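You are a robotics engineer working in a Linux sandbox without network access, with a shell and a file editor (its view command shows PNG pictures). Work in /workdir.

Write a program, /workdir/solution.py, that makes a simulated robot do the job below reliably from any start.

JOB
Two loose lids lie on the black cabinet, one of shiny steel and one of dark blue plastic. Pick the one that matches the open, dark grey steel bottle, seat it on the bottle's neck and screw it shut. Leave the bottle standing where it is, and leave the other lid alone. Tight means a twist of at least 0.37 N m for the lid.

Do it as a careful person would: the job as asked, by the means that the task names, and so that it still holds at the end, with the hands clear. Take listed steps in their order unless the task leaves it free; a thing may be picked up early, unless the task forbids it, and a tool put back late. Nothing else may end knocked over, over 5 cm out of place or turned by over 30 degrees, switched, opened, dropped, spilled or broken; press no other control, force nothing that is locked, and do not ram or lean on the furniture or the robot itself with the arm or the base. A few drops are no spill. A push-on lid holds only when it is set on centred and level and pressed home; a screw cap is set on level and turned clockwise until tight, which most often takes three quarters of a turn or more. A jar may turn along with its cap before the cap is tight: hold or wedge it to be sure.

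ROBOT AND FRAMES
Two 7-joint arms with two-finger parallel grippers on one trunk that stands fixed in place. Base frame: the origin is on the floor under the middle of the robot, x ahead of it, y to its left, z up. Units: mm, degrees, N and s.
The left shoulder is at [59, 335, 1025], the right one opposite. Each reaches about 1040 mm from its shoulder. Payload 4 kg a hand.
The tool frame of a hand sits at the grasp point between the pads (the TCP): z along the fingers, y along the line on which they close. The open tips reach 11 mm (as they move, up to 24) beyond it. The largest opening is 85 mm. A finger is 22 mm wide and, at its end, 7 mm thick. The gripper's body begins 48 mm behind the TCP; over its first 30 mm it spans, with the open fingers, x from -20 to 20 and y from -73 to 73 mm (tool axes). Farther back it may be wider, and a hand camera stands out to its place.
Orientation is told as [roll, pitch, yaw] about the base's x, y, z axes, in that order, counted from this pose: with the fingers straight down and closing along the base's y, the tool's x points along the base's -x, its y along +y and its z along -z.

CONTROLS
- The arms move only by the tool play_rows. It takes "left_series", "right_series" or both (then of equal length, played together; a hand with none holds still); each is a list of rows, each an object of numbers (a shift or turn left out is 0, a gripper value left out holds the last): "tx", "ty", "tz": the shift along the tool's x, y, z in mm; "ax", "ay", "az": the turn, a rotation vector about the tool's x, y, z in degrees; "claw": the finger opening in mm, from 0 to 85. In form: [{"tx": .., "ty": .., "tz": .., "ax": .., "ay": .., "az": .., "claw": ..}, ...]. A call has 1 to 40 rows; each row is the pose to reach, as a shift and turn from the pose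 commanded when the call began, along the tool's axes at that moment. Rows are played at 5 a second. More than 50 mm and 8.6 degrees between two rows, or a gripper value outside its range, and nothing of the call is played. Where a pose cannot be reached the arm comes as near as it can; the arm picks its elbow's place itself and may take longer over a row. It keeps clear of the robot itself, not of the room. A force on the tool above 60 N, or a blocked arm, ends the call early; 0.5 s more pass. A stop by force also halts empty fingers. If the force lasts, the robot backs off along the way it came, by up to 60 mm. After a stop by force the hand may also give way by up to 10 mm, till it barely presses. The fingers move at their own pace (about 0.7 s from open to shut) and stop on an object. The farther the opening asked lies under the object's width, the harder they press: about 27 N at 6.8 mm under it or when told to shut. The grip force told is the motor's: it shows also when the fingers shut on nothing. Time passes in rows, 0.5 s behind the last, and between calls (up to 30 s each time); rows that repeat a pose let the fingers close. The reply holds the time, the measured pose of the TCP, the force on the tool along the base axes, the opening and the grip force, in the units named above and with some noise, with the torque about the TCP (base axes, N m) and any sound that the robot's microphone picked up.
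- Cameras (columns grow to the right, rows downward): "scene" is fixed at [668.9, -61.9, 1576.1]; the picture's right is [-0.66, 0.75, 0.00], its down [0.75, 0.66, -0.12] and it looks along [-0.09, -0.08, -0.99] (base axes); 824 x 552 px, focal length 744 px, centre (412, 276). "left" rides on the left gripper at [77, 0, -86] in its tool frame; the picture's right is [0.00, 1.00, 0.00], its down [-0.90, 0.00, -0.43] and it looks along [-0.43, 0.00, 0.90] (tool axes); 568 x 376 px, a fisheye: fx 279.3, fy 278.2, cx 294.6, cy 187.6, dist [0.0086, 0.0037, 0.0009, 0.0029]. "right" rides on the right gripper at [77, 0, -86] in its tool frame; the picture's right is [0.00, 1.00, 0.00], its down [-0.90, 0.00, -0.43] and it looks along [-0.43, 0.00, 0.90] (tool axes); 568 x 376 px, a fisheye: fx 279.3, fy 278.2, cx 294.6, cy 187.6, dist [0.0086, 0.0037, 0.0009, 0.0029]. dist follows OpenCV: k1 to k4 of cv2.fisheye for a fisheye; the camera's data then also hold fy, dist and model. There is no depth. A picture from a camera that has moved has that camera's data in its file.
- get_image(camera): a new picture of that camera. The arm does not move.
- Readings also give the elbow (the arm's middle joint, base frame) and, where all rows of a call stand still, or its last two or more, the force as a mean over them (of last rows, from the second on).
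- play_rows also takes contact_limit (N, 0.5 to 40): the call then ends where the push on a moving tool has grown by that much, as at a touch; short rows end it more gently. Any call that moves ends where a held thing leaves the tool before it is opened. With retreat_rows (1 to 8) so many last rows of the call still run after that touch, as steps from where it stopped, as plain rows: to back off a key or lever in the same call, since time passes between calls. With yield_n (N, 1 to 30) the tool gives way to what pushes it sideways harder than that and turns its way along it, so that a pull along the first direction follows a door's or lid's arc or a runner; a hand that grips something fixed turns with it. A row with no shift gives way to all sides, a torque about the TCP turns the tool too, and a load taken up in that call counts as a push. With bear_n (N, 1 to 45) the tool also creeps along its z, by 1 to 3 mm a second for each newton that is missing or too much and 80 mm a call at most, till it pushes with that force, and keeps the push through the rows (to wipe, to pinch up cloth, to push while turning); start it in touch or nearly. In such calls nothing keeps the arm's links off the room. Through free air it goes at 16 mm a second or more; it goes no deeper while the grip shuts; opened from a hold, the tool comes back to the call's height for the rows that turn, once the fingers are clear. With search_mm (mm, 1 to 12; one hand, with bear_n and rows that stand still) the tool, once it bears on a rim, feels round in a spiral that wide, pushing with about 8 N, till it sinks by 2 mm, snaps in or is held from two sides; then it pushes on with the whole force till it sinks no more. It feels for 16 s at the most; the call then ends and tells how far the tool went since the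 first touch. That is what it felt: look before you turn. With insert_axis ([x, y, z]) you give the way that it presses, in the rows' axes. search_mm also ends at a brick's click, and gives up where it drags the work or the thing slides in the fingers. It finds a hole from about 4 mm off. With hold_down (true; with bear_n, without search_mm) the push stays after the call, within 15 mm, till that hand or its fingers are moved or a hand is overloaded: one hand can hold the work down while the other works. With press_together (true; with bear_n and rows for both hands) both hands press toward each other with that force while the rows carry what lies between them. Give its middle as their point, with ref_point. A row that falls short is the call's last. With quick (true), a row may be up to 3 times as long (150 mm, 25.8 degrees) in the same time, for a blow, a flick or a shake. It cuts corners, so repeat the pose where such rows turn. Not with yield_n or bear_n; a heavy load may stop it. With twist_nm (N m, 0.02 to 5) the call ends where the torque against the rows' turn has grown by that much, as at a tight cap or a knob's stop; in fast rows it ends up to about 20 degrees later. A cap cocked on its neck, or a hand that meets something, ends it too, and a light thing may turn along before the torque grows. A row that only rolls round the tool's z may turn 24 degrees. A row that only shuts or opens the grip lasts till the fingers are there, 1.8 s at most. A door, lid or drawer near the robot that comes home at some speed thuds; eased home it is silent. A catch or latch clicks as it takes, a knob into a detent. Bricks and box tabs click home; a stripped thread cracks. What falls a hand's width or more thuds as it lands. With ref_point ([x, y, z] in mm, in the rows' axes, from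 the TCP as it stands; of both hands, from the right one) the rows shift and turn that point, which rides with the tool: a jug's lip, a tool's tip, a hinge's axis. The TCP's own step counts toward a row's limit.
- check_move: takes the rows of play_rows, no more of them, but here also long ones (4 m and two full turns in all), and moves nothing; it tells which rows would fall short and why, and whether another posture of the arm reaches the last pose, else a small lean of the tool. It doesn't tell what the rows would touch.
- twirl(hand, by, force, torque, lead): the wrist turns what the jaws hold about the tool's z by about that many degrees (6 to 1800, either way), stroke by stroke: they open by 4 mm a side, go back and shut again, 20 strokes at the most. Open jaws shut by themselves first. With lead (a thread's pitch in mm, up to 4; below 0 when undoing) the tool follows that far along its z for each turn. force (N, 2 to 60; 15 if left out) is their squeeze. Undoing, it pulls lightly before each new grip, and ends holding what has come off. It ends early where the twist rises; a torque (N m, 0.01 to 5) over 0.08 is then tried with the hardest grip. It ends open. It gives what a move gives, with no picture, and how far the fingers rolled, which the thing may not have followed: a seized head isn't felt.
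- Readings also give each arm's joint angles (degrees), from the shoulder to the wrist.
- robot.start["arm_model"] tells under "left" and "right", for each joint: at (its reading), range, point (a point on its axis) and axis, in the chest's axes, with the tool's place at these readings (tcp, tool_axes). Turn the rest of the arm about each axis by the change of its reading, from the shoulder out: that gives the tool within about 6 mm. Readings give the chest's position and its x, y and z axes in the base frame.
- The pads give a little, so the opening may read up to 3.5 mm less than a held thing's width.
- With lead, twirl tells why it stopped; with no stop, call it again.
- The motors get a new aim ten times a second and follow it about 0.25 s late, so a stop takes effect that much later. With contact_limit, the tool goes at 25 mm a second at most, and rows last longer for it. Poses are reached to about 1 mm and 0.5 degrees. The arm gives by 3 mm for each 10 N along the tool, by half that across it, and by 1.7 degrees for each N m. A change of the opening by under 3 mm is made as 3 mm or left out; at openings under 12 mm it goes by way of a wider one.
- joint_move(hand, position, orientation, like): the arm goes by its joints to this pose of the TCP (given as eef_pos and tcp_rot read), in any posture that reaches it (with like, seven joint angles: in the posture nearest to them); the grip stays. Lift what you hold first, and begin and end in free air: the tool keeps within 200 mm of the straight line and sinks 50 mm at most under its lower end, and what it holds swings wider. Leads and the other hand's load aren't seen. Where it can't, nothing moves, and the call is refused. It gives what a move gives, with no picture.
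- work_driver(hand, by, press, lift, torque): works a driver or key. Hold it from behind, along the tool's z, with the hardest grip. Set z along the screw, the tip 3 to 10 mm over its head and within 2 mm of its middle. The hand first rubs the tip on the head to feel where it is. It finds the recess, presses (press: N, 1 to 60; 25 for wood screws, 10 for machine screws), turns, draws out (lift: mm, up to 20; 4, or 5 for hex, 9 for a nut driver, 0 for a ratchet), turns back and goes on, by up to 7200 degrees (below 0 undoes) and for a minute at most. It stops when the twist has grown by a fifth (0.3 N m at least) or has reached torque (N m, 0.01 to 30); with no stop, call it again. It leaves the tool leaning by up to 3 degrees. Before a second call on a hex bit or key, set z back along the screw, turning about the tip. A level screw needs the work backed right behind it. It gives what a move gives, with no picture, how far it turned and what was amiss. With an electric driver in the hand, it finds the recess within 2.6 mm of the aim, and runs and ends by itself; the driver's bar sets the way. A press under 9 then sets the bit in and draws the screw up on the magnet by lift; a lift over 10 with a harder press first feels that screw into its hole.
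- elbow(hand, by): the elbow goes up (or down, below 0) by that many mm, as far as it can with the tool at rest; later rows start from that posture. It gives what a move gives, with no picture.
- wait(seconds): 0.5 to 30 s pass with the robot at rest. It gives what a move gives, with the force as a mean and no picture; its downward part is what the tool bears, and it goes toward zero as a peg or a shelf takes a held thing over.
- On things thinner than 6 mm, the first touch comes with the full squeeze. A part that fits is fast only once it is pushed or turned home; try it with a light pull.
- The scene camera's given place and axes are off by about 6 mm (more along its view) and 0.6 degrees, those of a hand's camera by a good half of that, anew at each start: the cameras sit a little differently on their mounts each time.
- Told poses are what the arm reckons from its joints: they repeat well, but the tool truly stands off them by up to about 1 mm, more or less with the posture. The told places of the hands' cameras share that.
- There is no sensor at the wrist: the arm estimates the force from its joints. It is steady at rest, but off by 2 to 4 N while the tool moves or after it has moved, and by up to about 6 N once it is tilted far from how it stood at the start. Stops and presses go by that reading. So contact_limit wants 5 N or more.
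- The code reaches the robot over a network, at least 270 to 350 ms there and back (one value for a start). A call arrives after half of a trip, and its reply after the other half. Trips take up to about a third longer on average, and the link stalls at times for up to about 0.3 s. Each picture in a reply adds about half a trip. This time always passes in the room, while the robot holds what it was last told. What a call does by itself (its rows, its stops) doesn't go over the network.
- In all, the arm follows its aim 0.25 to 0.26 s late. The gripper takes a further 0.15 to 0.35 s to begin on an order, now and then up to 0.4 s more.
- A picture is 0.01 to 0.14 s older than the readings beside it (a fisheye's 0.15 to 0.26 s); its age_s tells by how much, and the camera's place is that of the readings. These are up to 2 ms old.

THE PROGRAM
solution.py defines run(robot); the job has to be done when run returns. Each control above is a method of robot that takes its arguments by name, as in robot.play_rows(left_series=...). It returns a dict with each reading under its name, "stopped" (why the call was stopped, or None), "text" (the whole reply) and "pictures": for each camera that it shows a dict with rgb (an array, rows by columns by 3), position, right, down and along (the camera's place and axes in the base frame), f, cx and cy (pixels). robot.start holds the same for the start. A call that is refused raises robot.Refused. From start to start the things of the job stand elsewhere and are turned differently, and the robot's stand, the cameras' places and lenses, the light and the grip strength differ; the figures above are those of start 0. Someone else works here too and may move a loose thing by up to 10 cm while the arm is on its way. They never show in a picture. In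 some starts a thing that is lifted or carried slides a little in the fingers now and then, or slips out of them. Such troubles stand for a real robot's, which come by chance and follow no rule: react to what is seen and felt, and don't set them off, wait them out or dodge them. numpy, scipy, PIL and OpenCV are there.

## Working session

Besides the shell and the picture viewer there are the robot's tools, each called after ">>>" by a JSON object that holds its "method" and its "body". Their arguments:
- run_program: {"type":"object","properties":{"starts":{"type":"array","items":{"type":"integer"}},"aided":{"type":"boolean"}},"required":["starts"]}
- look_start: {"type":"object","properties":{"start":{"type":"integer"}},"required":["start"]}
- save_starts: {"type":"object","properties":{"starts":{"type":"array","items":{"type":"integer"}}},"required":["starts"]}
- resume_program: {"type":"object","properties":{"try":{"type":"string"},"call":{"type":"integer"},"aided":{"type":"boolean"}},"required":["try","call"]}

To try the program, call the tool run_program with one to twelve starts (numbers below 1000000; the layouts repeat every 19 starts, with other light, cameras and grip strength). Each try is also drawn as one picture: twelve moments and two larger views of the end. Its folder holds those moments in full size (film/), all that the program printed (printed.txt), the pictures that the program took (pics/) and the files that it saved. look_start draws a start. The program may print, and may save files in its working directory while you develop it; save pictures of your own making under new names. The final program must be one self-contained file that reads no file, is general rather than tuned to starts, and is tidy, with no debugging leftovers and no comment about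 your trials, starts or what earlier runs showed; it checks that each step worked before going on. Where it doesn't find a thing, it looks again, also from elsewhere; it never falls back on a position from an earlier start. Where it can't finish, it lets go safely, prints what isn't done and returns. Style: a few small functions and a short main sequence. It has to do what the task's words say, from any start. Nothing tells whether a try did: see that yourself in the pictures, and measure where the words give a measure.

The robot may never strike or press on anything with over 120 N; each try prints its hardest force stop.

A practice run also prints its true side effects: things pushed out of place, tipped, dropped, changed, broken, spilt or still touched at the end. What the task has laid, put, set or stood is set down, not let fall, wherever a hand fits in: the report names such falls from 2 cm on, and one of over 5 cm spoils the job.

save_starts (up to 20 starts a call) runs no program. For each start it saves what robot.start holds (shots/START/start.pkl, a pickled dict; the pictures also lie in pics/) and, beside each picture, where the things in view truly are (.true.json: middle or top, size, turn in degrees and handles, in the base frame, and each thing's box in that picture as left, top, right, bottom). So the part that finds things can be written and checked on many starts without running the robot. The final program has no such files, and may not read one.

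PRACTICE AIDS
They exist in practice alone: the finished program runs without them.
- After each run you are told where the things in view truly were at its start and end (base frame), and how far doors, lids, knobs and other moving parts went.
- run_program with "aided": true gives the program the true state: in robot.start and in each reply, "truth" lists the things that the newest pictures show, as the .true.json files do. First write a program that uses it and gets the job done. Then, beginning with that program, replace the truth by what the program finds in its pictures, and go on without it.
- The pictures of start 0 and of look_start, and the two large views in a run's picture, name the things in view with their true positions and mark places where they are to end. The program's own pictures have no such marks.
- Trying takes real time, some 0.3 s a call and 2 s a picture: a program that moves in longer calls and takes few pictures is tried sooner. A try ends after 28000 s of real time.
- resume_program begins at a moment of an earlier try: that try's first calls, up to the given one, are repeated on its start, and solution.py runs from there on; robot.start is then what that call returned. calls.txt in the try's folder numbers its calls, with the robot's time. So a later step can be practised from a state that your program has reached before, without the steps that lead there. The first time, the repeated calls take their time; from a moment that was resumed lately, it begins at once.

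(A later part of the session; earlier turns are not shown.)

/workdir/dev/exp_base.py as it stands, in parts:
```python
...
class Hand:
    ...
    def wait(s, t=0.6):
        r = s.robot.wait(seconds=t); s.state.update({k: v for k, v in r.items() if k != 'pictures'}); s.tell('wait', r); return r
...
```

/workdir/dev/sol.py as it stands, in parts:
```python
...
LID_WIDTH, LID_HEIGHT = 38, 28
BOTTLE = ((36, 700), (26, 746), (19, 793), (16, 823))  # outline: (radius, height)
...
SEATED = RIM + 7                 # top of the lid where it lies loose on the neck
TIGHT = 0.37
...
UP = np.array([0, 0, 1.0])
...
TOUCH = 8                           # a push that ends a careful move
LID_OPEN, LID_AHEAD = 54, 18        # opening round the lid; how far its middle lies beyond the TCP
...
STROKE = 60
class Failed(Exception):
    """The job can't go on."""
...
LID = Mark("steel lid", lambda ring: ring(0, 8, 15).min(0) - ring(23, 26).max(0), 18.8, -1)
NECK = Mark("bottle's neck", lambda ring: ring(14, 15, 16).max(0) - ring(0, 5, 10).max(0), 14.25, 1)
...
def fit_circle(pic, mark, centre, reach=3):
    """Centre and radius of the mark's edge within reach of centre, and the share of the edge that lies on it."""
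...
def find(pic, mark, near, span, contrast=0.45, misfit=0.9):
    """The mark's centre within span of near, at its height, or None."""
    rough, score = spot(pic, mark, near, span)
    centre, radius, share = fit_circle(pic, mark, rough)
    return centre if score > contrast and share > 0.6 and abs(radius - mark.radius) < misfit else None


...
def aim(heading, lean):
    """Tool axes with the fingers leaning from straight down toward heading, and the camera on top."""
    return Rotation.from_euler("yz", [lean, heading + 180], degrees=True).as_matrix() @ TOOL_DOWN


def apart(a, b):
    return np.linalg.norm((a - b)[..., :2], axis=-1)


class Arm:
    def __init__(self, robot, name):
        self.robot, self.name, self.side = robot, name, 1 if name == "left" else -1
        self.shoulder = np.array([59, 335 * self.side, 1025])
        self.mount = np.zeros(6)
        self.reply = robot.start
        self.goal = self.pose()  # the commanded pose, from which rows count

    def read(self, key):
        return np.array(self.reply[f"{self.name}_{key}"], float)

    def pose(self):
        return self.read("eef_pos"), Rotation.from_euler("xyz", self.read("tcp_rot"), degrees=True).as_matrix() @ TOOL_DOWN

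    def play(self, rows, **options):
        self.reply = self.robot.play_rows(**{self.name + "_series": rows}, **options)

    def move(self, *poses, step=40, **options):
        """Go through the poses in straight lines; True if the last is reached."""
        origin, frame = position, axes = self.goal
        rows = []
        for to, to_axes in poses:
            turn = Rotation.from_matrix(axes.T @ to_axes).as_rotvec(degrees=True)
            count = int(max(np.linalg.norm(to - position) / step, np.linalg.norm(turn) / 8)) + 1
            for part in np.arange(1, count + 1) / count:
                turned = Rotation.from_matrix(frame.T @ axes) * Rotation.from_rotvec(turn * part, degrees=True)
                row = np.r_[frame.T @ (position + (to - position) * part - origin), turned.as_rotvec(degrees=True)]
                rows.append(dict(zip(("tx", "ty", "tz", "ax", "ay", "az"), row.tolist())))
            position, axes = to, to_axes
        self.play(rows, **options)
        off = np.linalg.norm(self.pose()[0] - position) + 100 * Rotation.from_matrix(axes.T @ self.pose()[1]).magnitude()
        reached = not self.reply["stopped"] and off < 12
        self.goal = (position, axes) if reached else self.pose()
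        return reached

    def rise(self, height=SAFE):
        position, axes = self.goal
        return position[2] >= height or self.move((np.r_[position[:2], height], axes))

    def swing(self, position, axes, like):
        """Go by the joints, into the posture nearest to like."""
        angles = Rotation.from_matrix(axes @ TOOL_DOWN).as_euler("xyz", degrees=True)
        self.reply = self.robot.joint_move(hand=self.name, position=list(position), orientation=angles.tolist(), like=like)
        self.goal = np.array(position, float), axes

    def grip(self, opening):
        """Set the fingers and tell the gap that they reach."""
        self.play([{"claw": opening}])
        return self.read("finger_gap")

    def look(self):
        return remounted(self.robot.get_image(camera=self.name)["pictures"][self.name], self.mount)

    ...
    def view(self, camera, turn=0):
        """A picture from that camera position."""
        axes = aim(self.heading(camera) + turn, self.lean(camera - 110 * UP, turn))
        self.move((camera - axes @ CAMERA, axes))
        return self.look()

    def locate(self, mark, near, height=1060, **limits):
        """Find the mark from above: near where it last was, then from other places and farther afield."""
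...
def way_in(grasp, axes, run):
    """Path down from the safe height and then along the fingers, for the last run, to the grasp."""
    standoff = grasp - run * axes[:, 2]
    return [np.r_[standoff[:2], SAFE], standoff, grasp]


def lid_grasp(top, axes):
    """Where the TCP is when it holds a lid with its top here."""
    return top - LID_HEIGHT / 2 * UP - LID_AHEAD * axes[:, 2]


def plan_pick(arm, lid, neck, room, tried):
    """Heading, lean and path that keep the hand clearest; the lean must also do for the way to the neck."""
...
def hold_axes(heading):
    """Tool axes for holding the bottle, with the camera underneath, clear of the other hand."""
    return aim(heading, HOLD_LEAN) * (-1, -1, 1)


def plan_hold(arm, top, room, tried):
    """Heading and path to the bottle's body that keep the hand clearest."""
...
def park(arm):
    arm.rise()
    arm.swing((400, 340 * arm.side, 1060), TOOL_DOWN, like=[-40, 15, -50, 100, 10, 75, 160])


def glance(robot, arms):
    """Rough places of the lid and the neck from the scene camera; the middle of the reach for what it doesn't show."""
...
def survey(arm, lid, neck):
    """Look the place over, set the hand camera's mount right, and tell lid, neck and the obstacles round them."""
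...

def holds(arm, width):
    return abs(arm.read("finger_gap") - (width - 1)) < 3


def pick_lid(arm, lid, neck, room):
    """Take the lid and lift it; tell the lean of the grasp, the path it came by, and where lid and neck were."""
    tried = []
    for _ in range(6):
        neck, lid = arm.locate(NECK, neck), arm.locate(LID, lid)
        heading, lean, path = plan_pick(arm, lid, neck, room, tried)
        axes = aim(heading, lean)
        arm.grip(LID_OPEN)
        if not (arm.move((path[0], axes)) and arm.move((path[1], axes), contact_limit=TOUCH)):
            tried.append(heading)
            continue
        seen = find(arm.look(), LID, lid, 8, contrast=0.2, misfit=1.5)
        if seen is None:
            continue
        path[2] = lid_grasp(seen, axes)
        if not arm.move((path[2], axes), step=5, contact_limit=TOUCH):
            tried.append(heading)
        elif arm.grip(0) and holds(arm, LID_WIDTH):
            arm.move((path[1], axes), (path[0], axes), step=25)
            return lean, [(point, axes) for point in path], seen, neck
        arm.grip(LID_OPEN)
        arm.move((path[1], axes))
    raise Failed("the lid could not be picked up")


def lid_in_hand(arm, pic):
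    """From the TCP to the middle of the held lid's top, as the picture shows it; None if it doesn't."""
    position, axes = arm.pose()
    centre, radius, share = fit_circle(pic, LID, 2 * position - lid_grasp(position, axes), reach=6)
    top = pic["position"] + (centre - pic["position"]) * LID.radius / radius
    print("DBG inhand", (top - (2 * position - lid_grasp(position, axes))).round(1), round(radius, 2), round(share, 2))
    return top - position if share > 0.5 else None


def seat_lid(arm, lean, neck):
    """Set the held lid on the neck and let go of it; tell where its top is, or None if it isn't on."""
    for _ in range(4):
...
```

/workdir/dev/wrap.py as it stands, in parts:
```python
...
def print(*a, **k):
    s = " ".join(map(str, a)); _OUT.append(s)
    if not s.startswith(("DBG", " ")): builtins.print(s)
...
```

```bash
cd /workdir; python3 - <<'E'
s=open('dev/sol.py').read()
s=s.replace('''        off = np.linalg.norm(self.pose()[0] - position) + 100 * Rotation.from_matrix(axes.T @ self.pose()[1]).magnitude()
        reached = not self.reply["stopped"] and off < 12
        self.goal = (position, axes) if reached else self.pose()
        return reached
''','''        now, now_axes = self.pose()
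        turned = Rotation.from_matrix(axes.T @ now_axes).magnitude() < np.radians(4)
        reached = turned and not self.reply["stopped"] and np.linalg.norm(now - position) < 8
        self.goal = position if reached else now, axes if turned else now_axes
        return reached
''')
s=s.replace('''        self.goal = self.pose()  # the commanded pose, from which rows count
''','''        self.goal = self.pose()  # the commanded pose, from which rows count
        self.way_in = None       # poses from the safe height down to the last grasp
''')
a=s.index('def holds(arm')
s=s[:a]+'''def holds(arm, width):
    return abs(arm.read("finger_gap") - (width - 1.5)) < 3.5


def approach(arm, path, axes):
    """Go carefully down the path to its standoff; True if nothing was in the way."""
    arm.way_in = [(point, axes) for point in path]
    return arm.move(arm.way_in[0]) and arm.move(arm.way_in[1], contact_limit=TOUCH)


def let_go(arm, opening):
    """Open the fingers, back off along them and go up."""
    arm.grip(opening)
    position, axes = arm.goal
    if arm.way_in and position[2] < arm.way_in[1][0][2]:
        arm.move(arm.way_in[1], step=15)
    arm.rise()


def pick_lid(arm, lid, neck, room):
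    """Take the lid and lift it; tell the lean of the grasp and where lid and neck were."""
    tried = []
    for _ in range(6):
        neck, lid = arm.locate(NECK, neck), arm.locate(LID, lid)
        heading, lean, path = plan_pick(arm, lid, neck, room, tried)
        axes = aim(heading, lean)
        arm.grip(LID_OPEN)
        if not approach(arm, path, axes):
            tried.append(heading)
        elif (seen := find(arm.look(), LID, lid, 8, contrast=0.2, misfit=1.5)) is not None:
            if not arm.move((lid_grasp(seen, axes), axes), step=5, contact_limit=TOUCH):
                tried.append(heading)
            elif arm.grip(0) and holds(arm, LID_WIDTH):
                arm.move(*arm.way_in[1::-1], step=25)
                return lean, seen, neck
        let_go(arm, LID_OPEN)
    raise Failed("the lid could not be picked up")


def put_back(arm):
    """Set the lid down where it was picked up, if it is still in the hand."""
    if holds(arm, LID_WIDTH):
        arm.rise()
        arm.move(arm.way_in[0])
        if arm.move(arm.way_in[1], contact_limit=TOUCH):
            position, axes = arm.way_in[2]
            arm.move((position + 20 * UP, axes), (position - 2 * UP, axes), step=3, contact_limit=TOUCH - 2)
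    let_go(arm, LID_OPEN)


def lid_in_hand(arm, pic):
    """From the TCP to the middle of the held lid's top, as the picture shows it; None if it doesn't."""
    position, axes = arm.pose()
    centre, radius, share = fit_circle(pic, LID, 2 * position - lid_grasp(position, axes), reach=6)
    top = pic["position"] + (centre - pic["position"]) * (LID.radius - 0.2) / radius
    print("DBG inhand", (top - (2 * position - lid_grasp(position, axes))).round(1), round(radius, 2), round(share, 2))
    return top - position if share > 0.5 else None


def lower_lid(arm, seat, axes, feel):
    """Lower the TCP to seat, feeling round for the neck if asked to; True if the lid has gone on."""
    target = seat
    arm.move((np.r_[seat[:2], arm.goal[0][2]], axes), (seat + 34 * UP, axes), step=15)
    for height, options in ((26, {}), (-1, {"contact_limit": TOUCH - 2})):
        target = target + (seat - arm.pose()[0]) * (0.8, 0.8, 0) * (height > 0)
        arm.move((target + height * UP, axes), step=2, **options)
    print("DBG seat", (arm.pose()[0] - seat).round(1))
    if feel and arm.pose()[0][2] > seat[2] + 5:
        arm.play([{}] * 5, bear_n=8, search_mm=4, insert_axis=(-axes[2]).tolist())
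        arm.goal = arm.pose()[0], axes
        print("DBG search", (arm.pose()[0] - seat).round(1))
    return arm.pose()[0][2] < seat[2] + 10


def seat_lid(arm, lean, neck):
    """Set the held lid on the neck and let go of it; tell where its top is, or None if it isn't on."""
    for attempt in range(6):
        axes = aim(arm.heading(neck), lean)
        hover = lid_grasp(neck + 70 * UP, axes) - 70 * aim(arm.heading(neck), 0)[:, 0]
        arm.rise(hover[2])
        arm.move((hover, axes), step=25)
        pic = arm.look()
        offset = lid_in_hand(arm, pic)
        if offset is None or not holds(arm, LID_WIDTH):
            return None
        seen = find(pic, NECK, neck, 130)
        if seen is None:
            neck = arm.locate(NECK, neck)
        elif apart(seen, neck) > 10:
            neck = seen
        elif lower_lid(arm, np.r_[seen[:2], SEATED] - offset, axes, feel=attempt > 1) and holds(arm, LID_WIDTH):
            let_go(arm, LID_OPEN)
            return np.r_[seen[:2], SEATED]
    return None


def hold_bottle(holder, turner, top, room):
    """Close the holder round the bottle's body, watched by the turner's camera; tell where the lid's top is."""
    tried = []
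    holder.grip(85)
    holder.swing((580, 230 * holder.side, 1020), hold_axes(-12 * holder.side), like=[20, 45, 10, 125, 0, -40, 160])
    for _ in range(5):
        top = turner.locate(LID, top, height=1140, contrast=0.2, misfit=1.5)
        heading, path = plan_hold(holder, top, room, tried)
        if not approach(holder, path, hold_axes(heading)):
            tried.append(heading)
        elif (seen := find(turner.look(), LID, top, 3, contrast=0.1, misfit=1.5)) is not None and apart(seen, top) < 2:
            if not holder.move(holder.way_in[2], step=5, contact_limit=TOUCH - 2):
                tried.append(heading)
            elif holder.grip(0) and holds(holder, 2 * BOTTLE[0][0]):
                return top
        let_go(holder, 85)
    raise Failed("the bottle could not be held")


def screw_tight(turner, holder, top):
    """Turn the lid clockwise in strokes until two in a row end with the twist of a tight lid."""
    def twist():
        return (turner.reply[turner.name + "_torque"][2] - turner.reply[holder.name + "_torque"][2]) / 2

    own, lean = turner.heading(top), turner.lean(top, STROKE / 2)
    top = find(turner.view(top + (-20, 0, 190)), LID, top, 10, contrast=0.1, misfit=1.5)
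    if top is None:
        raise Failed("the lid is not on the neck")
    arc = [aim(heading, lean) for heading in own + np.linspace(STROKE / 2, -STROKE / 2, 9)]
    start = lid_grasp(top, arc[0])
    turner.move((start + 60 * UP, arc[0]))
    if not turner.move((start, arc[0]), step=5, contact_limit=TOUCH):
        raise Failed("the fingers don't get round the lid")
    twists = [0]
    for stroke in range(1, 25):
        if not (turner.grip(0) and holds(turner, LID_WIDTH) and holds(holder, 2 * BOTTLE[0][0])):
            raise Failed("the lid or the bottle is not held")
        poses = [(lid_grasp(top - min(0.5 * stroke, 3.5) * UP, axes), axes) for axes in arc]
        turner.move(*poses[1:])
        loaded = twist()
        turner.grip(LID_OPEN - 6)
        twists.append(loaded - twist())
        if min(twists[-2:]) > TIGHT:
            print("DBG twists", np.round(twists[1:], 2), "lean", lean)
            return
        turner.move(*poses[-2::-1])
    print("DBG twists", np.round(twists[1:], 2))
    raise Failed("the lid does not get tight")


def bring_lid(arm, lid, neck, room):
    """Pick the lid up and seat it, afresh if it is lost or won't go on; tell where its top is."""
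    for _ in range(5):
        lean, lid, neck = pick_lid(arm, lid, neck, room)
        try:
            top = seat_lid(arm, lean, neck)
        finally:
            put_back(arm)
        if top is not None:
            return top
    raise Failed("the lid could not be seated on the neck")


def run(robot):
    left, right = Arm(robot, "left"), Arm(robot, "right")
    lid, neck = glance(robot, (left, right))
    turner, holder = (right, left) if neck[1] < -90 else (left, right)
    try:
        park(holder)
        neck, room = survey(turner, lid, neck)
        top = bring_lid(turner, lid, neck, room)
        top = hold_bottle(holder, turner, top, room)
        screw_tight(turner, holder, top)
        print("Done: the lid is screwed tight.")
    except (Failed, robot.Refused) as trouble:
        print(f"Not done, the bottle is not shut tight: {trouble}.")
    let_go(turner, LID_OPEN)
    turner.rise(1030)
    let_go(holder, 85)
    turner.look()
'''
open('dev/sol.py','w').write(s)
E
cat dev/sol.py dev/wrap.py > solution.py; python3 -c "import solution"
cat > dev/sum.sh <<'E'
#!/bin/bash
# summary of runs with the given prefix
for d in $(ls -d /workdir/runs/$1_start* | sort -V); do echo "== $(basename $d)"; grep -E "^DBG (cal|plan|inh|seat|search|twist|note)|!!|^Not|^Trace|Error" $d/trace.txt | sed -E 's/^DBG //; s/ \([0-9.]+s\)//; s/ r\[.* !! / !! /; s/ +/ /g' | cut -c1-${2:-150}; done
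E
chmod +x dev/sum.sh
```

```text
(no output)
```

>>> {"method": "run_program", "body": {"starts": [1,4,9,11], "aided": true}}

```text
start 1: the program ran to its end; ended at 105 s after 61 calls; force stops 0; side effects: flask/cap on the floor; picture: runs/013_start1/film.png
truly, at the start (base frame, mm): steel bottle middle [760.0, -177.0, 701.0], turned -141.0 degrees; filament printer power switch middle [520.0, -449.0, 741.0], turned to -0.0 degrees (shut 0.0, open 36.0); filament printer home button middle [498.0, -483.0, 737.0], slid to -0.0 (shut 0.0, open 2.0); print head middle [716.0, -573.0, 990.0], slid to 0.0 (shut 0.0, open 240.0); printer second feed tube middle [636.0, -615.0, 1096.0]; filament printer load button middle [476.0, -505.0, 737.0], slid to -0.0 (shut 0.0, open 2.0); filament printer unload button middle [454.0, -527.0, 737.0], slid to -0.0 (shut 0.0, open 2.0); leather camera bag flap middle [598.0, 223.0, 784.0], turned to 41.8 degrees (shut 0.0, open 120.0); filament printer file button middle [432.0, -549.0, 737.0], slid to -0.0 (shut 0.0, open 2.0); build plate middle [548.0, -618.0, 784.0], turned -135.0 degrees; heated bed middle [555.0, -625.0, 777.0], slid to 0.0 (shut 0.0, open 170.0); filament printer print button middle [410.0, -571.0, 737.0], slid to -0.0 (shut 0.0, open 2.0); filament printer stop button middle [388.0, -593.0, 737.0], slid to -0.0 (shut 0.0, open 2.0); printer gantry middle [627.0, -735.0, 993.0], slid to 0.1 (shut 0.0, open 139.0); spray bottle trigger middle [869.0, -296.0, 800.0], turned to -0.0 degrees (shut 0.0, open 20.0); filament printer middle [594.0, -685.0, 1007.0], turned -135.0 degrees
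truly, at the end (base frame, mm): steel bottle middle [760.0, -177.0, 701.0], turned -141.0 degrees; leather camera bag flap middle [598.0, 223.0, 784.0], turned to 41.8 degrees (shut 0.0, open 120.0); top c piano key middle [374.0, 624.0, 803.0], turned to -0.0 degrees (shut 0.0, open 3.0); upper b piano key middle [354.0, 636.0, 803.0], turned to -0.0 degrees (shut 0.0, open 3.0); earbud middle [539.0, 578.0, 779.0], turned -73.0 degrees; earbud middle [511.0, 605.0, 779.0], turned -59.0 degrees; upper a piano key middle [331.0, 648.0, 802.0], turned to -0.0 degrees (shut 0.0, open 3.0); upper a sharp piano key middle [370.0, 670.0, 806.0], turned to -0.0 degrees (shut 0.0, open 3.0); upper g piano key middle [314.0, 665.0, 802.0], turned to -0.0 degrees (shut 0.0, open 3.0); upper g sharp piano key middle [353.0, 687.0, 806.0], turned to -0.0 degrees (shut 0.0, open 3.0); upper f piano key middle [302.0, 688.0, 803.0], turned to -0.0 degrees (shut 0.0, open 3.0); upper f sharp piano key middle [336.0, 704.0, 806.0], turned to -0.0 degrees (shut 0.0, open 3.0)
truly, parts that move: filament printer power switch turns from 0 (shut) to 36 (open) degrees: -0 at the start, -0 to -0 on the way, -0 at the end; filament printer home button slides from 0 (shut) to 2 (open) mm: -0 at the start, -0 to -0 on the way, -0 at the end; print head slides from 0 (shut) to 240 (open) mm: 0 at the start, 0 to 0 on the way, 0 at the end; filament printer load button slides from 0 (shut) to 2 (open) mm: -0 at the start, -0 to -0 on the way, -0 at the end; filament printer unload button slides from 0 (shut) to 2 (open) mm: -0 at the start, -0 to -0 on the way, -0 at the end; leather camera bag flap turns from 0 (shut) to 120 (open) degrees: 41.8 at the start, 41.8 to 41.8 on the way, 41.8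 at the end; filament printer file button slides from 0 (shut) to 2 (open) mm: -0 at the start, -0 to -0 on the way, -0 at the end; heated bed slides from 0 (shut) to 170 (open) mm: 0 at the start, 0 to 0 on the way, 0 at the end
Not done, the bottle is not shut tight: the steel lid is not to be seen.

start 4: the program ran to its end; ended at 187 s after 91 calls; force stops 0; side effects: none; picture: runs/013_start4/film.png
truly, at the start (base frame, mm): steel bottle middle [832.0, 24.0, 701.0], turned -75.0 degrees; leather camera bag flap middle [598.0, 223.0, 784.0], turned to 41.8 degrees (shut 0.0, open 120.0); filament printer power switch middle [520.0, -449.0, 741.0], turned to -0.0 degrees (shut 0.0, open 36.0); filament printer home button middle [498.0, -483.0, 737.0], slid to -0.0 (shut 0.0, open 2.0); spray bottle trigger middle [869.0, -296.0, 800.0], turned to -0.0 degrees (shut 0.0, open 20.0); print head middle [716.0, -573.0, 990.0], slid to -0.0 (shut 0.0, open 240.0); filament printer load button middle [476.0, -505.0, 737.0], slid to -0.0 (shut 0.0, open 2.0); filament printer unload button middle [454.0, -527.0, 737.0], slid to -0.0 (shut 0.0, open 2.0); spray bottle middle [842.0, -283.0, 712.0], turned 155.0 degrees; filament printer file button middle [432.0, -549.0, 737.0], slid to -0.0 (shut 0.0, open 2.0); leather camera bag middle [598.0, 223.0, 655.0], turned -43.0 degrees; lid middle [792.0, 170.0, 741.0], turned -45.0 degrees; build plate middle [548.0, -618.0, 784.0], turned -135.0 degrees; heated bed middle [555.0, -625.0, 777.0], slid to 0.0 (shut 0.0, open 170.0); filament printer print button middle [410.0, -571.0, 737.0], slid to -0.0 (shut 0.0, open 2.0); camera bag strap middle [525.0, 154.0, 604.0]
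truly, at the end (base frame, mm): steel bottle middle [832.0, 26.0, 701.0], turned -76.0 degrees; lid middle [832.0, 26.0, 812.0], turned 18.0 degrees; lid middle [792.0, 170.0, 741.0], turned -45.0 degrees; air conditioner louver middle [945.0, 280.0, 1055.0], slid to 0.0 (shut 0.0, open 30.0); air conditioner warmer button middle [1074.0, 166.0, 921.0], slid to -0.0 (shut 0.0, open 2.0); air conditioner cooler button middle [1074.0, 166.0, 887.0], slid to -0.0 (shut 0.0, open 2.0); leather camera bag flap middle [598.0, 223.0, 784.0], turned to 41.8 degrees (shut 0.0, open 120.0); spray bottle trigger middle [869.0, -296.0, 800.0], turned to -0.0 degrees (shut 0.0, open 20.0); air conditioner mode button middle [1074.0, 166.0, 853.0], slid to -0.0 (shut 0.0, open 2.0); rubbing alcohol bottle middle [792.0, 170.0, 663.0], turned -45.0 degrees; small glass jar middle [921.0, 56.0, 634.0], turned -45.0 degrees; glass of soil middle [1090.0, 70.0, 818.0], turned -45.0 degrees; air conditioner power button middle [1074.0, 166.0, 819.0], slid to -0.0 (shut 0.0, open 2.0); lid middle [828.0, -91.0, 586.0], turned -45.0 degrees; grease tub middle [898.0, -77.0, 605.0], turned -45.0 degrees; small glass jar middle [965.0, 11.0, 634.0], turned -45.0 degrees
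truly, parts that move: leather camera bag flap turns from 0 (shut) to 120 (open) degrees: 41.8 at the start, 41.8 to 41.8 on the way, 41.8 at the end; filament printer power switch turns from 0 (shut) to 36 (open) degrees: -0 at the start, -0 to -0 on the way, -0 at the end; filament printer home button slides from 0 (shut) to 2 (open) mm: -0 at the start, -0 to -0 on the way, -0 at the end; spray bottle trigger turns from 0 (shut) to 20 (open) degrees: -0 at the start, -0 to -0 on the way, -0 at the end; print head slides from 0 (shut) to 240 (open) mm: -0 at the start, -0 to -0 on the way, -0 at the end; filament printer load button slides from 0 (shut) to 2 (open) mm: -0 at the start, -0 to -0 on the way, -0 at the end; filament printer unload button slides from 0 (shut) to 2 (open) mm: -0 at the start, -0 to -0 on the way, -0 at the end; filament printer file button slides from 0 (shut) to 2 (open) mm: -0 at the start, -0 to -0 on the way, -0 at the end
Done: the lid is screwed tight.

start 9: the program ran to its end; ended at 184 s after 91 calls; force stops 0; side effects: none; picture: runs/013_start9/film.png
truly, at the start (base frame, mm): steel bottle middle [668.0, -49.0, 701.0], turned 157.0 degrees; leather camera bag flap middle [633.0, 258.0, 784.0], turned to 41.8 degrees (shut 0.0, open 120.0); filament printer power switch middle [555.0, -413.0, 741.0], turned to -0.0 degrees (shut 0.0, open 36.0); leather camera bag middle [633.0, 258.0, 655.0], turned -43.0 degrees; filament printer home button middle [533.0, -448.0, 737.0], slid to -0.0 (shut 0.0, open 2.0); filament printer load button middle [511.0, -470.0, 737.0], slid to -0.0 (shut 0.0, open 2.0); camera bag strap middle [560.0, 189.0, 604.0]; lid middle [827.0, 205.0, 741.0], turned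 -45.0 degrees; filament printer unload button middle [490.0, -492.0, 737.0], slid to -0.0 (shut 0.0, open 2.0); print head middle [751.0, -537.0, 990.0], slid to 0.0 (shut 0.0, open 240.0); printer second feed tube middle [671.0, -580.0, 1096.0]; filament printer file button middle [468.0, -514.0, 737.0], slid to -0.0 (shut 0.0, open 2.0); printer feed tube middle [682.0, -583.0, 1125.0]; filament printer print button middle [446.0, -536.0, 737.0], slid to -0.0 (shut 0.0, open 2.0)
truly, at the end (base frame, mm): steel bottle middle [667.0, -50.0, 701.0], turned 157.0 degrees; lid middle [667.0, -50.0, 812.0], turned 28.0 degrees; leather camera bag flap middle [633.0, 258.0, 784.0], turned to 41.8 degrees (shut 0.0, open 120.0); filament printer power switch middle [555.0, -413.0, 741.0], turned to -0.0 degrees (shut 0.0, open 36.0); spray bottle middle [877.0, -248.0, 712.0], turned 155.0 degrees; lid middle [827.0, 205.0, 741.0], turned -45.0 degrees; lid middle [840.0, -79.0, 586.0], turned -45.0 degrees; filament printer home button middle [533.0, -448.0, 737.0], slid to -0.0 (shut 0.0, open 2.0); camera bag strap middle [560.0, 189.0, 604.0]; filament printer load button middle [511.0, -470.0, 737.0], slid to -0.0 (shut 0.0, open 2.0); leather camera bag middle [633.0, 258.0, 655.0], turned -43.0 degrees
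truly, parts that move: leather camera bag flap turns from 0 (shut) to 120 (open) degrees: 41.8 at the start, 41.8 to 41.8 on the way, 41.8 at the end; filament printer power switch turns from 0 (shut) to 36 (open) degrees: -0 at the start, -0 to -0 on the way, -0 at the end; filament printer home button slides from 0 (shut) to 2 (open) mm: -0 at the start, -0 to -0 on the way, -0 at the end; filament printer load button slides from 0 (shut) to 2 (open) mm: -0 at the start, -0 to -0 on the way, -0 at the end; filament printer unload button slides from 0 (shut) to 2 (open) mm: -0 at the start, -0 to -0 on the way, -0 at the end; print head slides from 0 (shut) to 240 (open) mm: 0 at the start, 0 to 0 on the way, 0 at the end; filament printer file button slides from 0 (shut) to 2 (open) mm: -0 at the start, -0 to -0 on the way, -0 at the end; filament printer print button slides from 0 (shut) to 2 (open) mm: -0 at the start, -0 to -0 on the way, -0 at the end
Done: the lid is screwed tight.

start 11: the program ran to its end; ended at 184 s after 91 calls; force stops 0; side effects: none; picture: runs/013_start11/film.png
truly, at the start (base frame, mm): steel bottle middle [777.0, 130.0, 701.0], turned 166.0 degrees; leather camera bag flap middle [633.0, 258.0, 784.0], turned to 41.8 degrees (shut 0.0, open 120.0); filament printer power switch middle [555.0, -413.0, 741.0], turned to -0.0 degrees (shut 0.0, open 36.0); filament printer home button middle [533.0, -448.0, 737.0], slid to -0.0 (shut 0.0, open 2.0); leather camera bag middle [633.0, 258.0, 655.0], turned -43.0 degrees; filament printer load button middle [511.0, -470.0, 737.0], slid to -0.0 (shut 0.0, open 2.0); camera bag strap middle [560.0, 189.0, 604.0]; filament printer unload button middle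 [490.0, -492.0, 737.0], slid to -0.0 (shut 0.0, open 2.0); print head middle [751.0, -537.0, 990.0], slid to -0.0 (shut 0.0, open 240.0); printer second feed tube middle [671.0, -580.0, 1096.0]; lid middle [827.0, 205.0, 741.0], turned -45.0 degrees; filament printer file button middle [468.0, -514.0, 737.0], slid to -0.0 (shut 0.0, open 2.0); earbud middle [574.0, 614.0, 779.0], turned -73.0 degrees; printer feed tube middle [682.0, -583.0, 1125.0]
truly, at the end (base frame, mm): steel bottle middle [778.0, 130.0, 701.0], turned 167.0 degrees; lid middle [778.0, 130.0, 812.0], turned 50.0 degrees; lid middle [827.0, 205.0, 741.0], turned -45.0 degrees; leather camera bag flap middle [633.0, 258.0, 784.0], turned to 41.8 degrees (shut 0.0, open 120.0); air conditioner louver middle [980.0, 315.0, 1055.0], slid to 0.0 (shut 0.0, open 30.0); rubbing alcohol bottle middle [827.0, 205.0, 663.0], turned -45.0 degrees; air conditioner warmer button middle [1110.0, 201.0, 921.0], slid to -0.0 (shut 0.0, open 2.0); leather camera bag middle [633.0, 258.0, 655.0], turned -43.0 degrees; small glass jar middle [956.0, 91.0, 634.0], turned -45.0 degrees; air conditioner cooler button middle [1110.0, 201.0, 887.0], slid to -0.0 (shut 0.0, open 2.0); air conditioner mode button middle [1110.0, 201.0, 853.0], slid to -0.0 (shut 0.0, open 2.0); spray bottle trigger middle [904.0, -261.0, 800.0], turned to -0.0 degrees (shut 0.0, open 20.0); grease tub middle [933.0, -42.0, 605.0], turned -45.0 degrees; camera bag strap middle [560.0, 189.0, 604.0]; small glass jar middle [1001.0, 46.0, 634.0], turned -45.0 degrees; glass of soil middle [1126.0, 105.0, 818.0], turned -45.0 degrees
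truly, parts that move: leather camera bag flap turns from 0 (shut) to 120 (open) degrees: 41.8 at the start, 41.8 to 41.8 on the way, 41.8 at the end; filament printer power switch turns from 0 (shut) to 36 (open) degrees: -0 at the start, -0 to -0 on the way, -0 at the end; filament printer home button slides from 0 (shut) to 2 (open) mm: -0 at the start, -0 to -0 on the way, -0 at the end; filament printer load button slides from 0 (shut) to 2 (open) mm: -0 at the start, -0 to -0 on the way, -0 at the end; filament printer unload button slides from 0 (shut) to 2 (open) mm: -0 at the start, -0 to -0 on the way, -0 at the end; print head slides from 0 (shut) to 240 (open) mm: -0 at the start, -0 to -0 on the way, -0 at the end; filament printer file button slides from 0 (shut) to 2 (open) mm: -0 at the start, -0 to -0 on the way, -0 at the end; filament printer print button slides from 0 (shut) to 2 (open) mm: -0 at the start, -0 to -0 on the way, -0 at the end
Done: the lid is screwed tight.
```

```bash
cd /workdir; dev/sum.sh 013; sed -n '/plan_pick/,$p' runs/013_start1/trace.txt | head -22 | cut -c1-330
```

```text
== 013_start1
calibrate [10, 8] [-0.23 -1.24 -2.11 0.01 -0.51 0.01]
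plan_pick lid[650.1 14.3 608. ] neck[ 760.3 -177.2 823. ] heading 31 lean 30
 40 75s bring_lid/pick_lid/move r p[616.3, -5.8, 857.6] !! ['heard: thud, thud', 'stopped in row 12 (right hand): the held thing left the tool; the co
 41 77s bring_lid/seat_lid/rise/move r p[615.6, -5.7, 893.1] !! ['heard: thud, thud, thud, thud']
inhand [ 5.3 0.3 -13.5] 16.67 0.15
Not done, the bottle is not shut tight: the steel lid is not to be seen.
== 013_start4
calibrate [11, 7] [-2.99 0.12 2.17 -0.17 0.23 0.05]
plan_pick lid[671.6 36.5 608. ] neck[830.5 23.8 823. ] heading 4 lean 38
inhand [-1.2 -0. -0.4] 18.53 0.9
seat [-0.3 0.8 -0.9]
plan_hold top[831. 25.4 830. ] heading 30
twists [0.03 0.02 0.04 0.13 0.54 0.72] lean 32
== 013_start9
calibrate [11, 9] [ 3.2 -3.6 -2.91 -0.08 0.02 0.01]
plan_pick lid[684. 47.9 608. ] neck[667.1 -50.1 823. ] heading -15 lean 40
inhand [-0.1 -0.8 -0.4] 18.53 0.9
seat [ 0.4 0.2 -1. ]
plan_hold top[666.6 -49.8 830. ] heading 30
twists [0.18 0.16 0.06 0.08 0.68 0.48] lean 20
== 013_start11
calibrate [11, 8] [-0.66 -0.67 -0.05 0.12 0.16 -0.11]
plan_pick lid[669.4 -18.2 608. ] neck[778.6 129.6 823. ] heading -20 lean 30
inhand [-0.7 -0.2 -0.4] 18.53 0.71
seat [ 0.1 -0.1 -0.7]
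plan_hold top[778.4 129.6 830. ] heading 63
twists [0. 0.04 0.04 0.04 0.49 0.75] lean 20
DBG plan_pick lid[650.1  14.3 608. ] neck[ 760.3 -177.2  823. ] heading 31 lean 30 (0.2s)
   34 53s bring_lid/pick_lid/grip r p[562.2, -9.9, 952.9] r[0.1, 19.9, -147.0] F[-0.3, -0.5, -0.9] g54.3/0.0 q[24, 31, -13, 87, 10, 43, -8]
   35 54s bring_lid/pick_lid/approach/move r p[615.9, -5.9, 929.6] r[0.0, 29.9, -149.5] F[0.1, -0.8, 1.1] g54.3/0.2 q[24, 34, -10, 91, 12, 26, -10]
   36 66s bring_lid/pick_lid/approach/move r p[616.7, -4.6, 662.1] r[0.0, 30.0, -149.5] F[-1.5, -0.5, -0.6] g54.0/0.0 q[32, 62, 2, 96, 13, -8, -14]
   37 bring_lid/pick_lid/look pic15 ste[760, -177, 701]y-141t0 lid[650, 14, 594]y-45t0
   38 70s bring_lid/pick_lid/move r p[641.8, 8.8, 610.5] r[0.0, 30.0, -149.5] F[-0.9, -0.4, -0.4] g54.3/0.0 q[31, 70, 2, 87, 12, -7, -13]
   39 72s bring_lid/pick_lid/grip r p[642.0, 8.9, 610.6] r[0.0, 30.0, -149.5] F[-1.2, -0.7, 1.8] g37.3/35.9 q[31, 70, 2, 87, 12, -7, -13]
   40 75s bring_lid/pick_lid/move r p[616.3, -5.8, 857.6] r[0.1, 30.1, -149.5] F[0.3, 0.9, -0.1] g0.0/5.5 q[26, 40, -7, 96, 16, 15, -14] !! ['heard: thud, thud', 'stopped in row 12 (right hand): the held thing left the tool; the commanded pose is now the measured one']
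   41 77s bring_lid/seat_lid/rise/move r p[615.6, -5.7, 893.1] r[0.0, 30.2, -149.5] F[-0.5, -1.3, -0.1] g0.0/27.0 q[24, 37, -9, 94, 15, 20, -13] !! ['heard: thud, thud, thud, thud']
   42 80s bring_lid/seat_lid/move r p[682.3, -194.4, 894.8] r[-0.1, 30.2, -167.4] F[-0.4, 0.2, -0.3] g0.0/27.5 q[7, 36, -7, 95, 12, 19, -10]
   43 bring_lid/seat_lid/look pic16 ste[760, -177, 701]y-141t0
DBG inhand [  5.3   0.3 -13.5] 16.67 0.15
   44 83s bring_lid/put_back/let_go/grip r p[682.3, -194.4, 894.5] r[-0.1, 30.1, -167.4] F[-0.3, 0.2, -0.3] g54.3/0.0 q[7, 36, -7, 95, 12, 19, -10]
   45 84s bring_lid/put_back/let_go/rise/move r p[682.2, -193.9, 930.4] r[-0.1, 30.1, -167.4] F[-0.6, -0.2, -0.5] g54.3/0.0 q[6, 33, -9, 93, 11, 25, -9]
   46 85s bring_lid/pick_lid/locate/view/move r p[667.9, -186.5, 953.0] r[-0.1, 20.4, -166.7] F[0.0, -1.0, 0.1] g54.3/0.1 q[7, 34, -11, 81, 9, 45, -6]
   47 bring_lid/pick_lid/locate/view/look pic17 ste[760, -177, 701]y-141t0
   48 88s bring_lid/pick_lid/locate/view/move r p[563.7, -8.9, 952.8] r[0.4, 20.2, -147.3] F[-0.2, -0.2, -0.1] g54.3/0.0 q[23, 31, -15, 87, 13, 43, -10]
   49 bring_lid/pick_lid/locate/view/look pic18 ste[760, -177, 701]y-141t0
   50 90s bring_lid/pick_lid/locate/view/move r p[528.0, 75.0, 952.4] r[0.1, 20.1, -138.9] F[-0.3, 0.9, -0.1] g54.3/0.1 q[31, 34, -17, 82, 14, 45, -10]
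   51 bring_lid/pick_lid/locate/view/look pic19 ste[760, -177, 701]y-141t0
   52 94s bring_lid/pick_lid/locate/view/move r p[521.8, -95.8, 952.7] r[0.2, 20.1, -152.6] F[0.1, -0.4, 0.9] g54.3/0.1 q[16, 22, -14, 102, 10, 37, -8]
   53 bring_lid/pick_lid/locate/view/look pic20 ste[760, -177, 701]y-141t0
```

View /workdir/runs/013_start1/film.png

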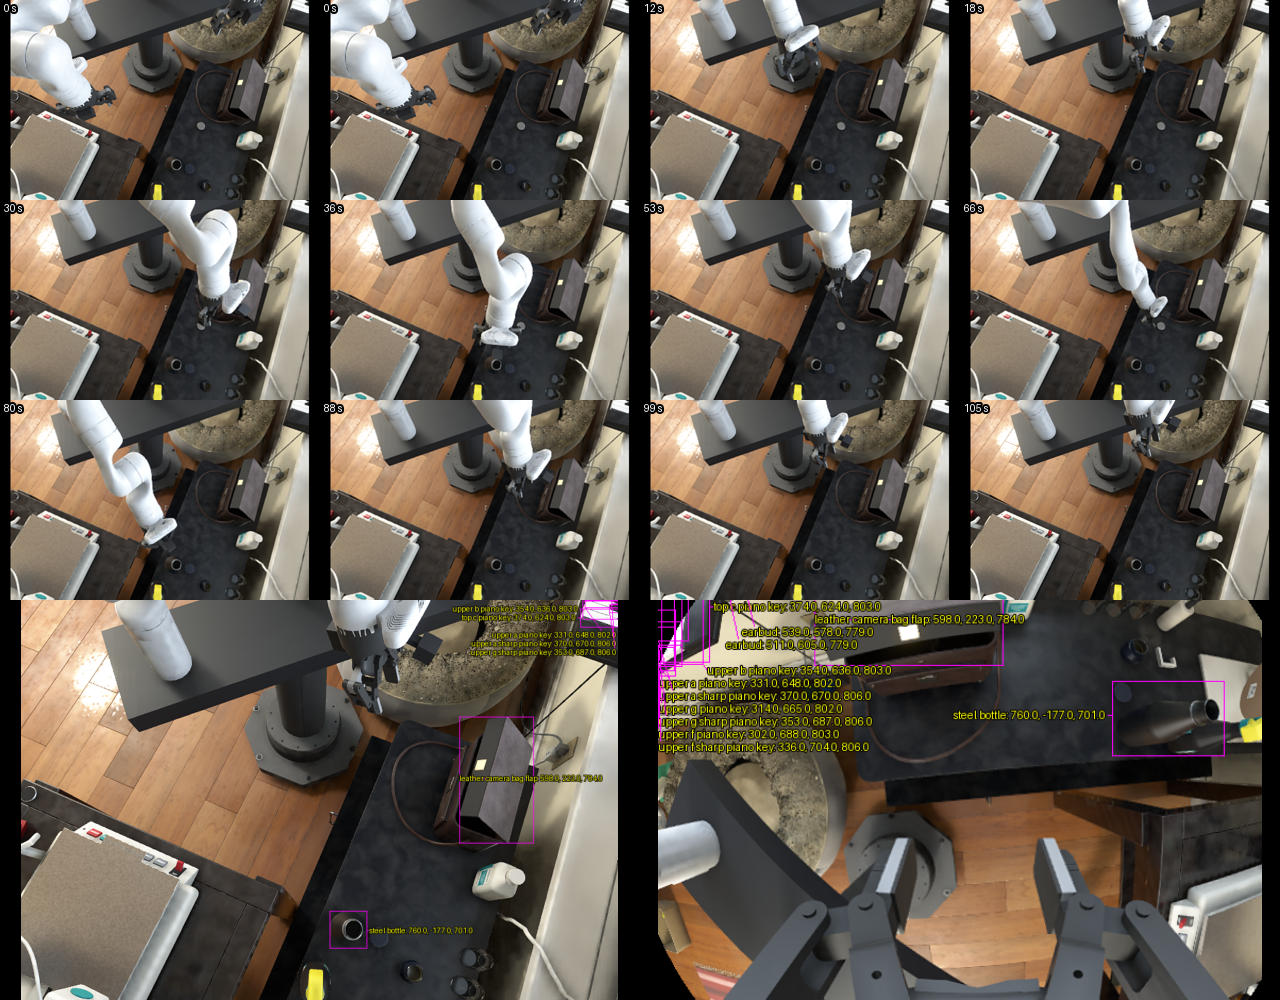

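```bash
cd /workdir; cat > dev/exp_slip.py <<'E'


def _run(robot):
    arm = Arm(robot, "right")
    p, R = arm.goal
    for k in range(0, 12):
        if k: arm.move((p + 20 * k * UP, R), step=20)
        pic = arm.look(); lid_in_hand(arm, pic)
        if not holds(arm, 38): break
    robot.wait(seconds=2); arm.look()
E
cat dev/sol.py dev/wrap.py dev/exp_slip.py > solution.py
```

```text
(no output)
```

>>> {"method": "resume_program", "body": {"try": "013_start1", "call": 39, "aided": true}}

```text
start 1: the program ran to its end; ended at 93 s after 21 calls; force stops 0; side effects: flask/cap on the floor; picture: runs/014_start1/film.png
truly, at the start (base frame, mm): steel bottle middle [760.0, -177.0, 701.0], turned -141.0 degrees; filament printer power switch middle [520.0, -449.0, 741.0], turned to -0.0 degrees (shut 0.0, open 36.0); filament printer home button middle [498.0, -483.0, 737.0], slid to -0.0 (shut 0.0, open 2.0); print head middle [716.0, -573.0, 990.0], slid to 0.0 (shut 0.0, open 240.0); printer second feed tube middle [636.0, -615.0, 1096.0]; filament printer load button middle [476.0, -505.0, 737.0], slid to -0.0 (shut 0.0, open 2.0); filament printer unload button middle [454.0, -527.0, 737.0], slid to -0.0 (shut 0.0, open 2.0); leather camera bag flap middle [598.0, 223.0, 784.0], turned to 41.8 degrees (shut 0.0, open 120.0); filament printer file button middle [432.0, -549.0, 737.0], slid to -0.0 (shut 0.0, open 2.0); build plate middle [548.0, -618.0, 784.0], turned -135.0 degrees; heated bed middle [555.0, -625.0, 777.0], slid to 0.0 (shut 0.0, open 170.0); filament printer print button middle [410.0, -571.0, 737.0], slid to -0.0 (shut 0.0, open 2.0); filament printer stop button middle [388.0, -593.0, 737.0], slid to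 -0.0 (shut 0.0, open 2.0); printer gantry middle [627.0, -735.0, 993.0], slid to 0.1 (shut 0.0, open 139.0); spray bottle trigger middle [869.0, -296.0, 800.0], turned to -0.0 degrees (shut 0.0, open 20.0); filament printer middle [594.0, -685.0, 1007.0], turned -135.0 degrees
truly, at the end (base frame, mm): steel bottle middle [760.0, -177.0, 701.0], turned -141.0 degrees; leather camera bag flap middle [598.0, 223.0, 784.0], turned to 41.8 degrees (shut 0.0, open 120.0); lid middle [792.0, 170.0, 741.0], turned -45.0 degrees; leather camera bag middle [598.0, 223.0, 655.0], turned -43.0 degrees; rubbing alcohol bottle middle [792.0, 170.0, 663.0], turned -45.0 degrees; camera bag strap middle [525.0, 154.0, 604.0]; lid middle [805.0, -114.0, 586.0], turned -45.0 degrees; small glass jar middle [921.0, 56.0, 634.0], turned -45.0 degrees; grease tub middle [898.0, -77.0, 605.0], turned -45.0 degrees; small glass jar middle [965.0, 11.0, 634.0], turned -45.0 degrees; spray bottle middle [842.0, -283.0, 712.0], turned 155.0 degrees; top c piano key middle [374.0, 624.0, 803.0], turned to -0.0 degrees (shut 0.0, open 3.0); upper b piano key middle [354.0, 636.0, 803.0], turned to -0.0 degrees (shut 0.0, open 3.0); earbud middle [539.0, 578.0, 779.0], turned -73.0 degrees; small glass jar middle [1008.0, -31.0, 634.0], turned -45.0 degrees; earbud middle [511.0, 605.0, 779.0], turned -59.0 degrees
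truly, parts that move: filament printer power switch turns from 0 (shut) to 36 (open) degrees: -0 at the start, -0 to -0 on the way, -0 at the end; filament printer home button slides from 0 (shut) to 2 (open) mm: -0 at the start, -0 to -0 on the way, -0 at the end; print head slides from 0 (shut) to 240 (open) mm: 0 at the start, 0 to 0 on the way, 0 at the end; filament printer load button slides from 0 (shut) to 2 (open) mm: -0 at the start, -0 to -0 on the way, -0 at the end; filament printer unload button slides from 0 (shut) to 2 (open) mm: -0 at the start, -0 to -0 on the way, -0 at the end; leather camera bag flap turns from 0 (shut) to 120 (open) degrees: 41.8 at the start, 41.8 to 41.8 on the way, 41.8 at the end; filament printer file button slides from 0 (shut) to 2 (open) mm: -0 at the start, -0 to -0 on the way, -0 at the end; heated bed slides from 0 (shut) to 170 (open) mm: 0 at the start, 0 to 0 on the way, 0 at the end
```

```bash
cd /workdir; cut -c1-170 runs/014_start1/trace.txt | sed -E 's/ r\[[^]]*\]//; s/ q\[[^]]*\]//; s/ste\[[^ ]* [^ ]* [^ ]*//'
```

```text
    1 _run/look pic0  lid[650, 14, 594]y-45t0
DBG inhand [ 0.6 -1.8 -3.3] 18.08 0.92
    2 74s _run/move r p[642.5, 9.1, 630.0] F[0.3, -0.5, -1.3] g37.3/35.4
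    3 _run/look pic1  lid[650, 14, 613]y-45t0
DBG inhand [-0.2 -2.2 -3.8] 18.0 0.92
    4 76s _run/move r p[641.7, 8.9, 650.2] F[-0.6, -0.8, -0.4] g37.3/35.7
    5 _run/look pic2  lid[650, 13, 634]y-45t0
DBG inhand [ 0.6 -2.  -3.3] 18.08 0.86
    6 78s _run/move r p[641.9, 8.3, 669.8] F[-0.1, -0.7, -1.8] g37.3/35.6
    7 _run/look pic3  lid[650, 14, 653]y-45t0
DBG inhand [ 0.8 -0.9 -3.3] 18.08 0.85
    8 80s _run/move r p[642.0, 9.3, 689.2] F[0.2, -1.3, -0.6] g37.3/35.1
    9 _run/look pic4  lid[650, 14, 673]y-45t0
DBG inhand [ 0.5 -1.8 -3.3] 18.08 0.85
   10 82s _run/move r p[641.4, 9.1, 708.9] F[0.3, 1.5, -1.9] g37.3/35.3
   11 _run/look pic5  lid[650, 14, 693]y-45t0
DBG inhand [ 0.6 -1.8 -3.3] 18.08 0.86
   12 84s _run/move r p[642.3, 9.4, 729.2] F[-1.5, 0.0, -2.9] g37.3/35.4
   13 _run/look pic6  lid[650, 14, 712]y-45t0
DBG inhand [ 0.7 -1.6 -3.8] 18.0 0.83
   14 86s _run/move r p[642.4, 9.3, 749.5] F[-1.3, -1.7, -1.0] g37.3/35.3
   15 _run/look pic7  lid[650, 14, 733]y-45t0
DBG inhand [ 0.6 -1.6 -3.8] 18.0 0.82
   16 87s _run/move r p[642.0, 9.2, 769.7] F[0.3, -0.5, -1.4] g37.3/35.4
   17 _run/look pic8  lid[650, 14, 753]y-45t0
DBG inhand [ 0.4 -1.7 -3.3] 18.08 0.81
   18 89s _run/move r p[641.4, 8.9, 789.4] F[-0.5, -0.2, -1.1] g21.9/1.7 !! ['heard: thud', 'stopped in row 2 (right h
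   19 _run/look pic9 
DBG inhand [-3.9  6.2 -5.6] 17.73 0.25
   20 93s _run r p[641.4, 9.0, 789.4] F[-0.5, -0.1, -1.1] g0.0/28.8 !! ['heard: thud, thud']
   21 _run/look pic10 
```

```bash
cd /workdir; cat > dev/exp_slip.py <<'E'


def _run(robot):
    arm = Arm(robot, "right")
    p, R = arm.goal
    arm.grip(35)
    arm.move((p - 60 * R[:, 2], R), (p - 60 * R[:, 2] + 260 * UP, R), step=25)
    for k in range(5): arm.look()
    robot.wait(seconds=2); arm.look()
E
cat dev/sol.py dev/wrap.py dev/exp_slip.py > solution.py
```

```text
(no output)
```

>>> {"method": "resume_program", "body": {"try": "013_start1", "call": 38, "aided": true}}

```text
start 1: the program ran to its end; ended at 81 s after 9 calls; force stops 0; side effects: none; picture: runs/015_start1/film.png
truly, at the start (base frame, mm): steel bottle middle [760.0, -177.0, 701.0], turned -141.0 degrees; filament printer power switch middle [520.0, -449.0, 741.0], turned to -0.0 degrees (shut 0.0, open 36.0); filament printer home button middle [498.0, -483.0, 737.0], slid to -0.0 (shut 0.0, open 2.0); print head middle [716.0, -573.0, 990.0], slid to 0.0 (shut 0.0, open 240.0); printer second feed tube middle [636.0, -615.0, 1096.0]; filament printer load button middle [476.0, -505.0, 737.0], slid to -0.0 (shut 0.0, open 2.0); filament printer unload button middle [454.0, -527.0, 737.0], slid to -0.0 (shut 0.0, open 2.0); leather camera bag flap middle [598.0, 223.0, 784.0], turned to 41.8 degrees (shut 0.0, open 120.0); filament printer file button middle [432.0, -549.0, 737.0], slid to -0.0 (shut 0.0, open 2.0); build plate middle [548.0, -618.0, 784.0], turned -135.0 degrees; heated bed middle [555.0, -625.0, 777.0], slid to 0.0 (shut 0.0, open 170.0); filament printer print button middle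 [410.0, -571.0, 737.0], slid to -0.0 (shut 0.0, open 2.0); filament printer stop button middle [388.0, -593.0, 737.0], slid to -0.0 (shut 0.0, open 2.0); printer gantry middle [627.0, -735.0, 993.0], slid to 0.1 (shut 0.0, open 139.0); spray bottle trigger middle [869.0, -296.0, 800.0], turned to -0.0 degrees (shut 0.0, open 20.0); filament printer middle [594.0, -685.0, 1007.0], turned -135.0 degrees
truly, at the end (base frame, mm): steel bottle middle [760.0, -177.0, 701.0], turned -141.0 degrees; leather camera bag flap middle [598.0, 223.0, 784.0], turned to 41.8 degrees (shut 0.0, open 120.0); lid middle [792.0, 170.0, 741.0], turned -45.0 degrees; lid middle [722.0, 30.0, 594.0], turned -82.0 degrees; leather camera bag middle [598.0, 223.0, 655.0], turned -43.0 degrees; camera bag strap middle [525.0, 154.0, 604.0]; rubbing alcohol bottle middle [792.0, 170.0, 663.0], turned -45.0 degrees; lid middle [805.0, -114.0, 586.0], turned -45.0 degrees; small glass jar middle [921.0, 56.0, 634.0], turned -45.0 degrees; grease tub middle [898.0, -77.0, 605.0], turned -45.0 degrees; top c piano key middle [374.0, 624.0, 803.0], turned to -0.0 degrees (shut 0.0, open 3.0); spray bottle trigger middle [869.0, -296.0, 800.0], turned to -0.0 degrees (shut 0.0, open 20.0); spray bottle middle [842.0, -283.0, 712.0], turned 155.0 degrees; upper b piano key middle [354.0, 636.0, 803.0], turned to -0.0 degrees (shut 0.0, open 3.0); earbud middle [539.0, 578.0, 779.0], turned -73.0 degrees; earbud middle [511.0, 605.0, 779.0], turned -59.0 degrees
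truly, parts that move: filament printer power switch turns from 0 (shut) to 36 (open) degrees: -0 at the start, -0 to -0 on the way, -0 at the end; filament printer home button slides from 0 (shut) to 2 (open) mm: -0 at the start, -0 to -0 on the way, -0 at the end; print head slides from 0 (shut) to 240 (open) mm: 0 at the start, 0 to 0 on the way, 0 at the end; filament printer load button slides from 0 (shut) to 2 (open) mm: -0 at the start, -0 to -0 on the way, -0 at the end; filament printer unload button slides from 0 (shut) to 2 (open) mm: -0 at the start, -0 to -0 on the way, -0 at the end; leather camera bag flap turns from 0 (shut) to 120 (open) degrees: 41.8 at the start, 41.8 to 41.8 on the way, 41.8 at the end; filament printer file button slides from 0 (shut) to 2 (open) mm: -0 at the start, -0 to -0 on the way, -0 at the end; heated bed slides from 0 (shut) to 170 (open) mm: 0 at the start, 0 to 0 on the way, 0 at the end
```

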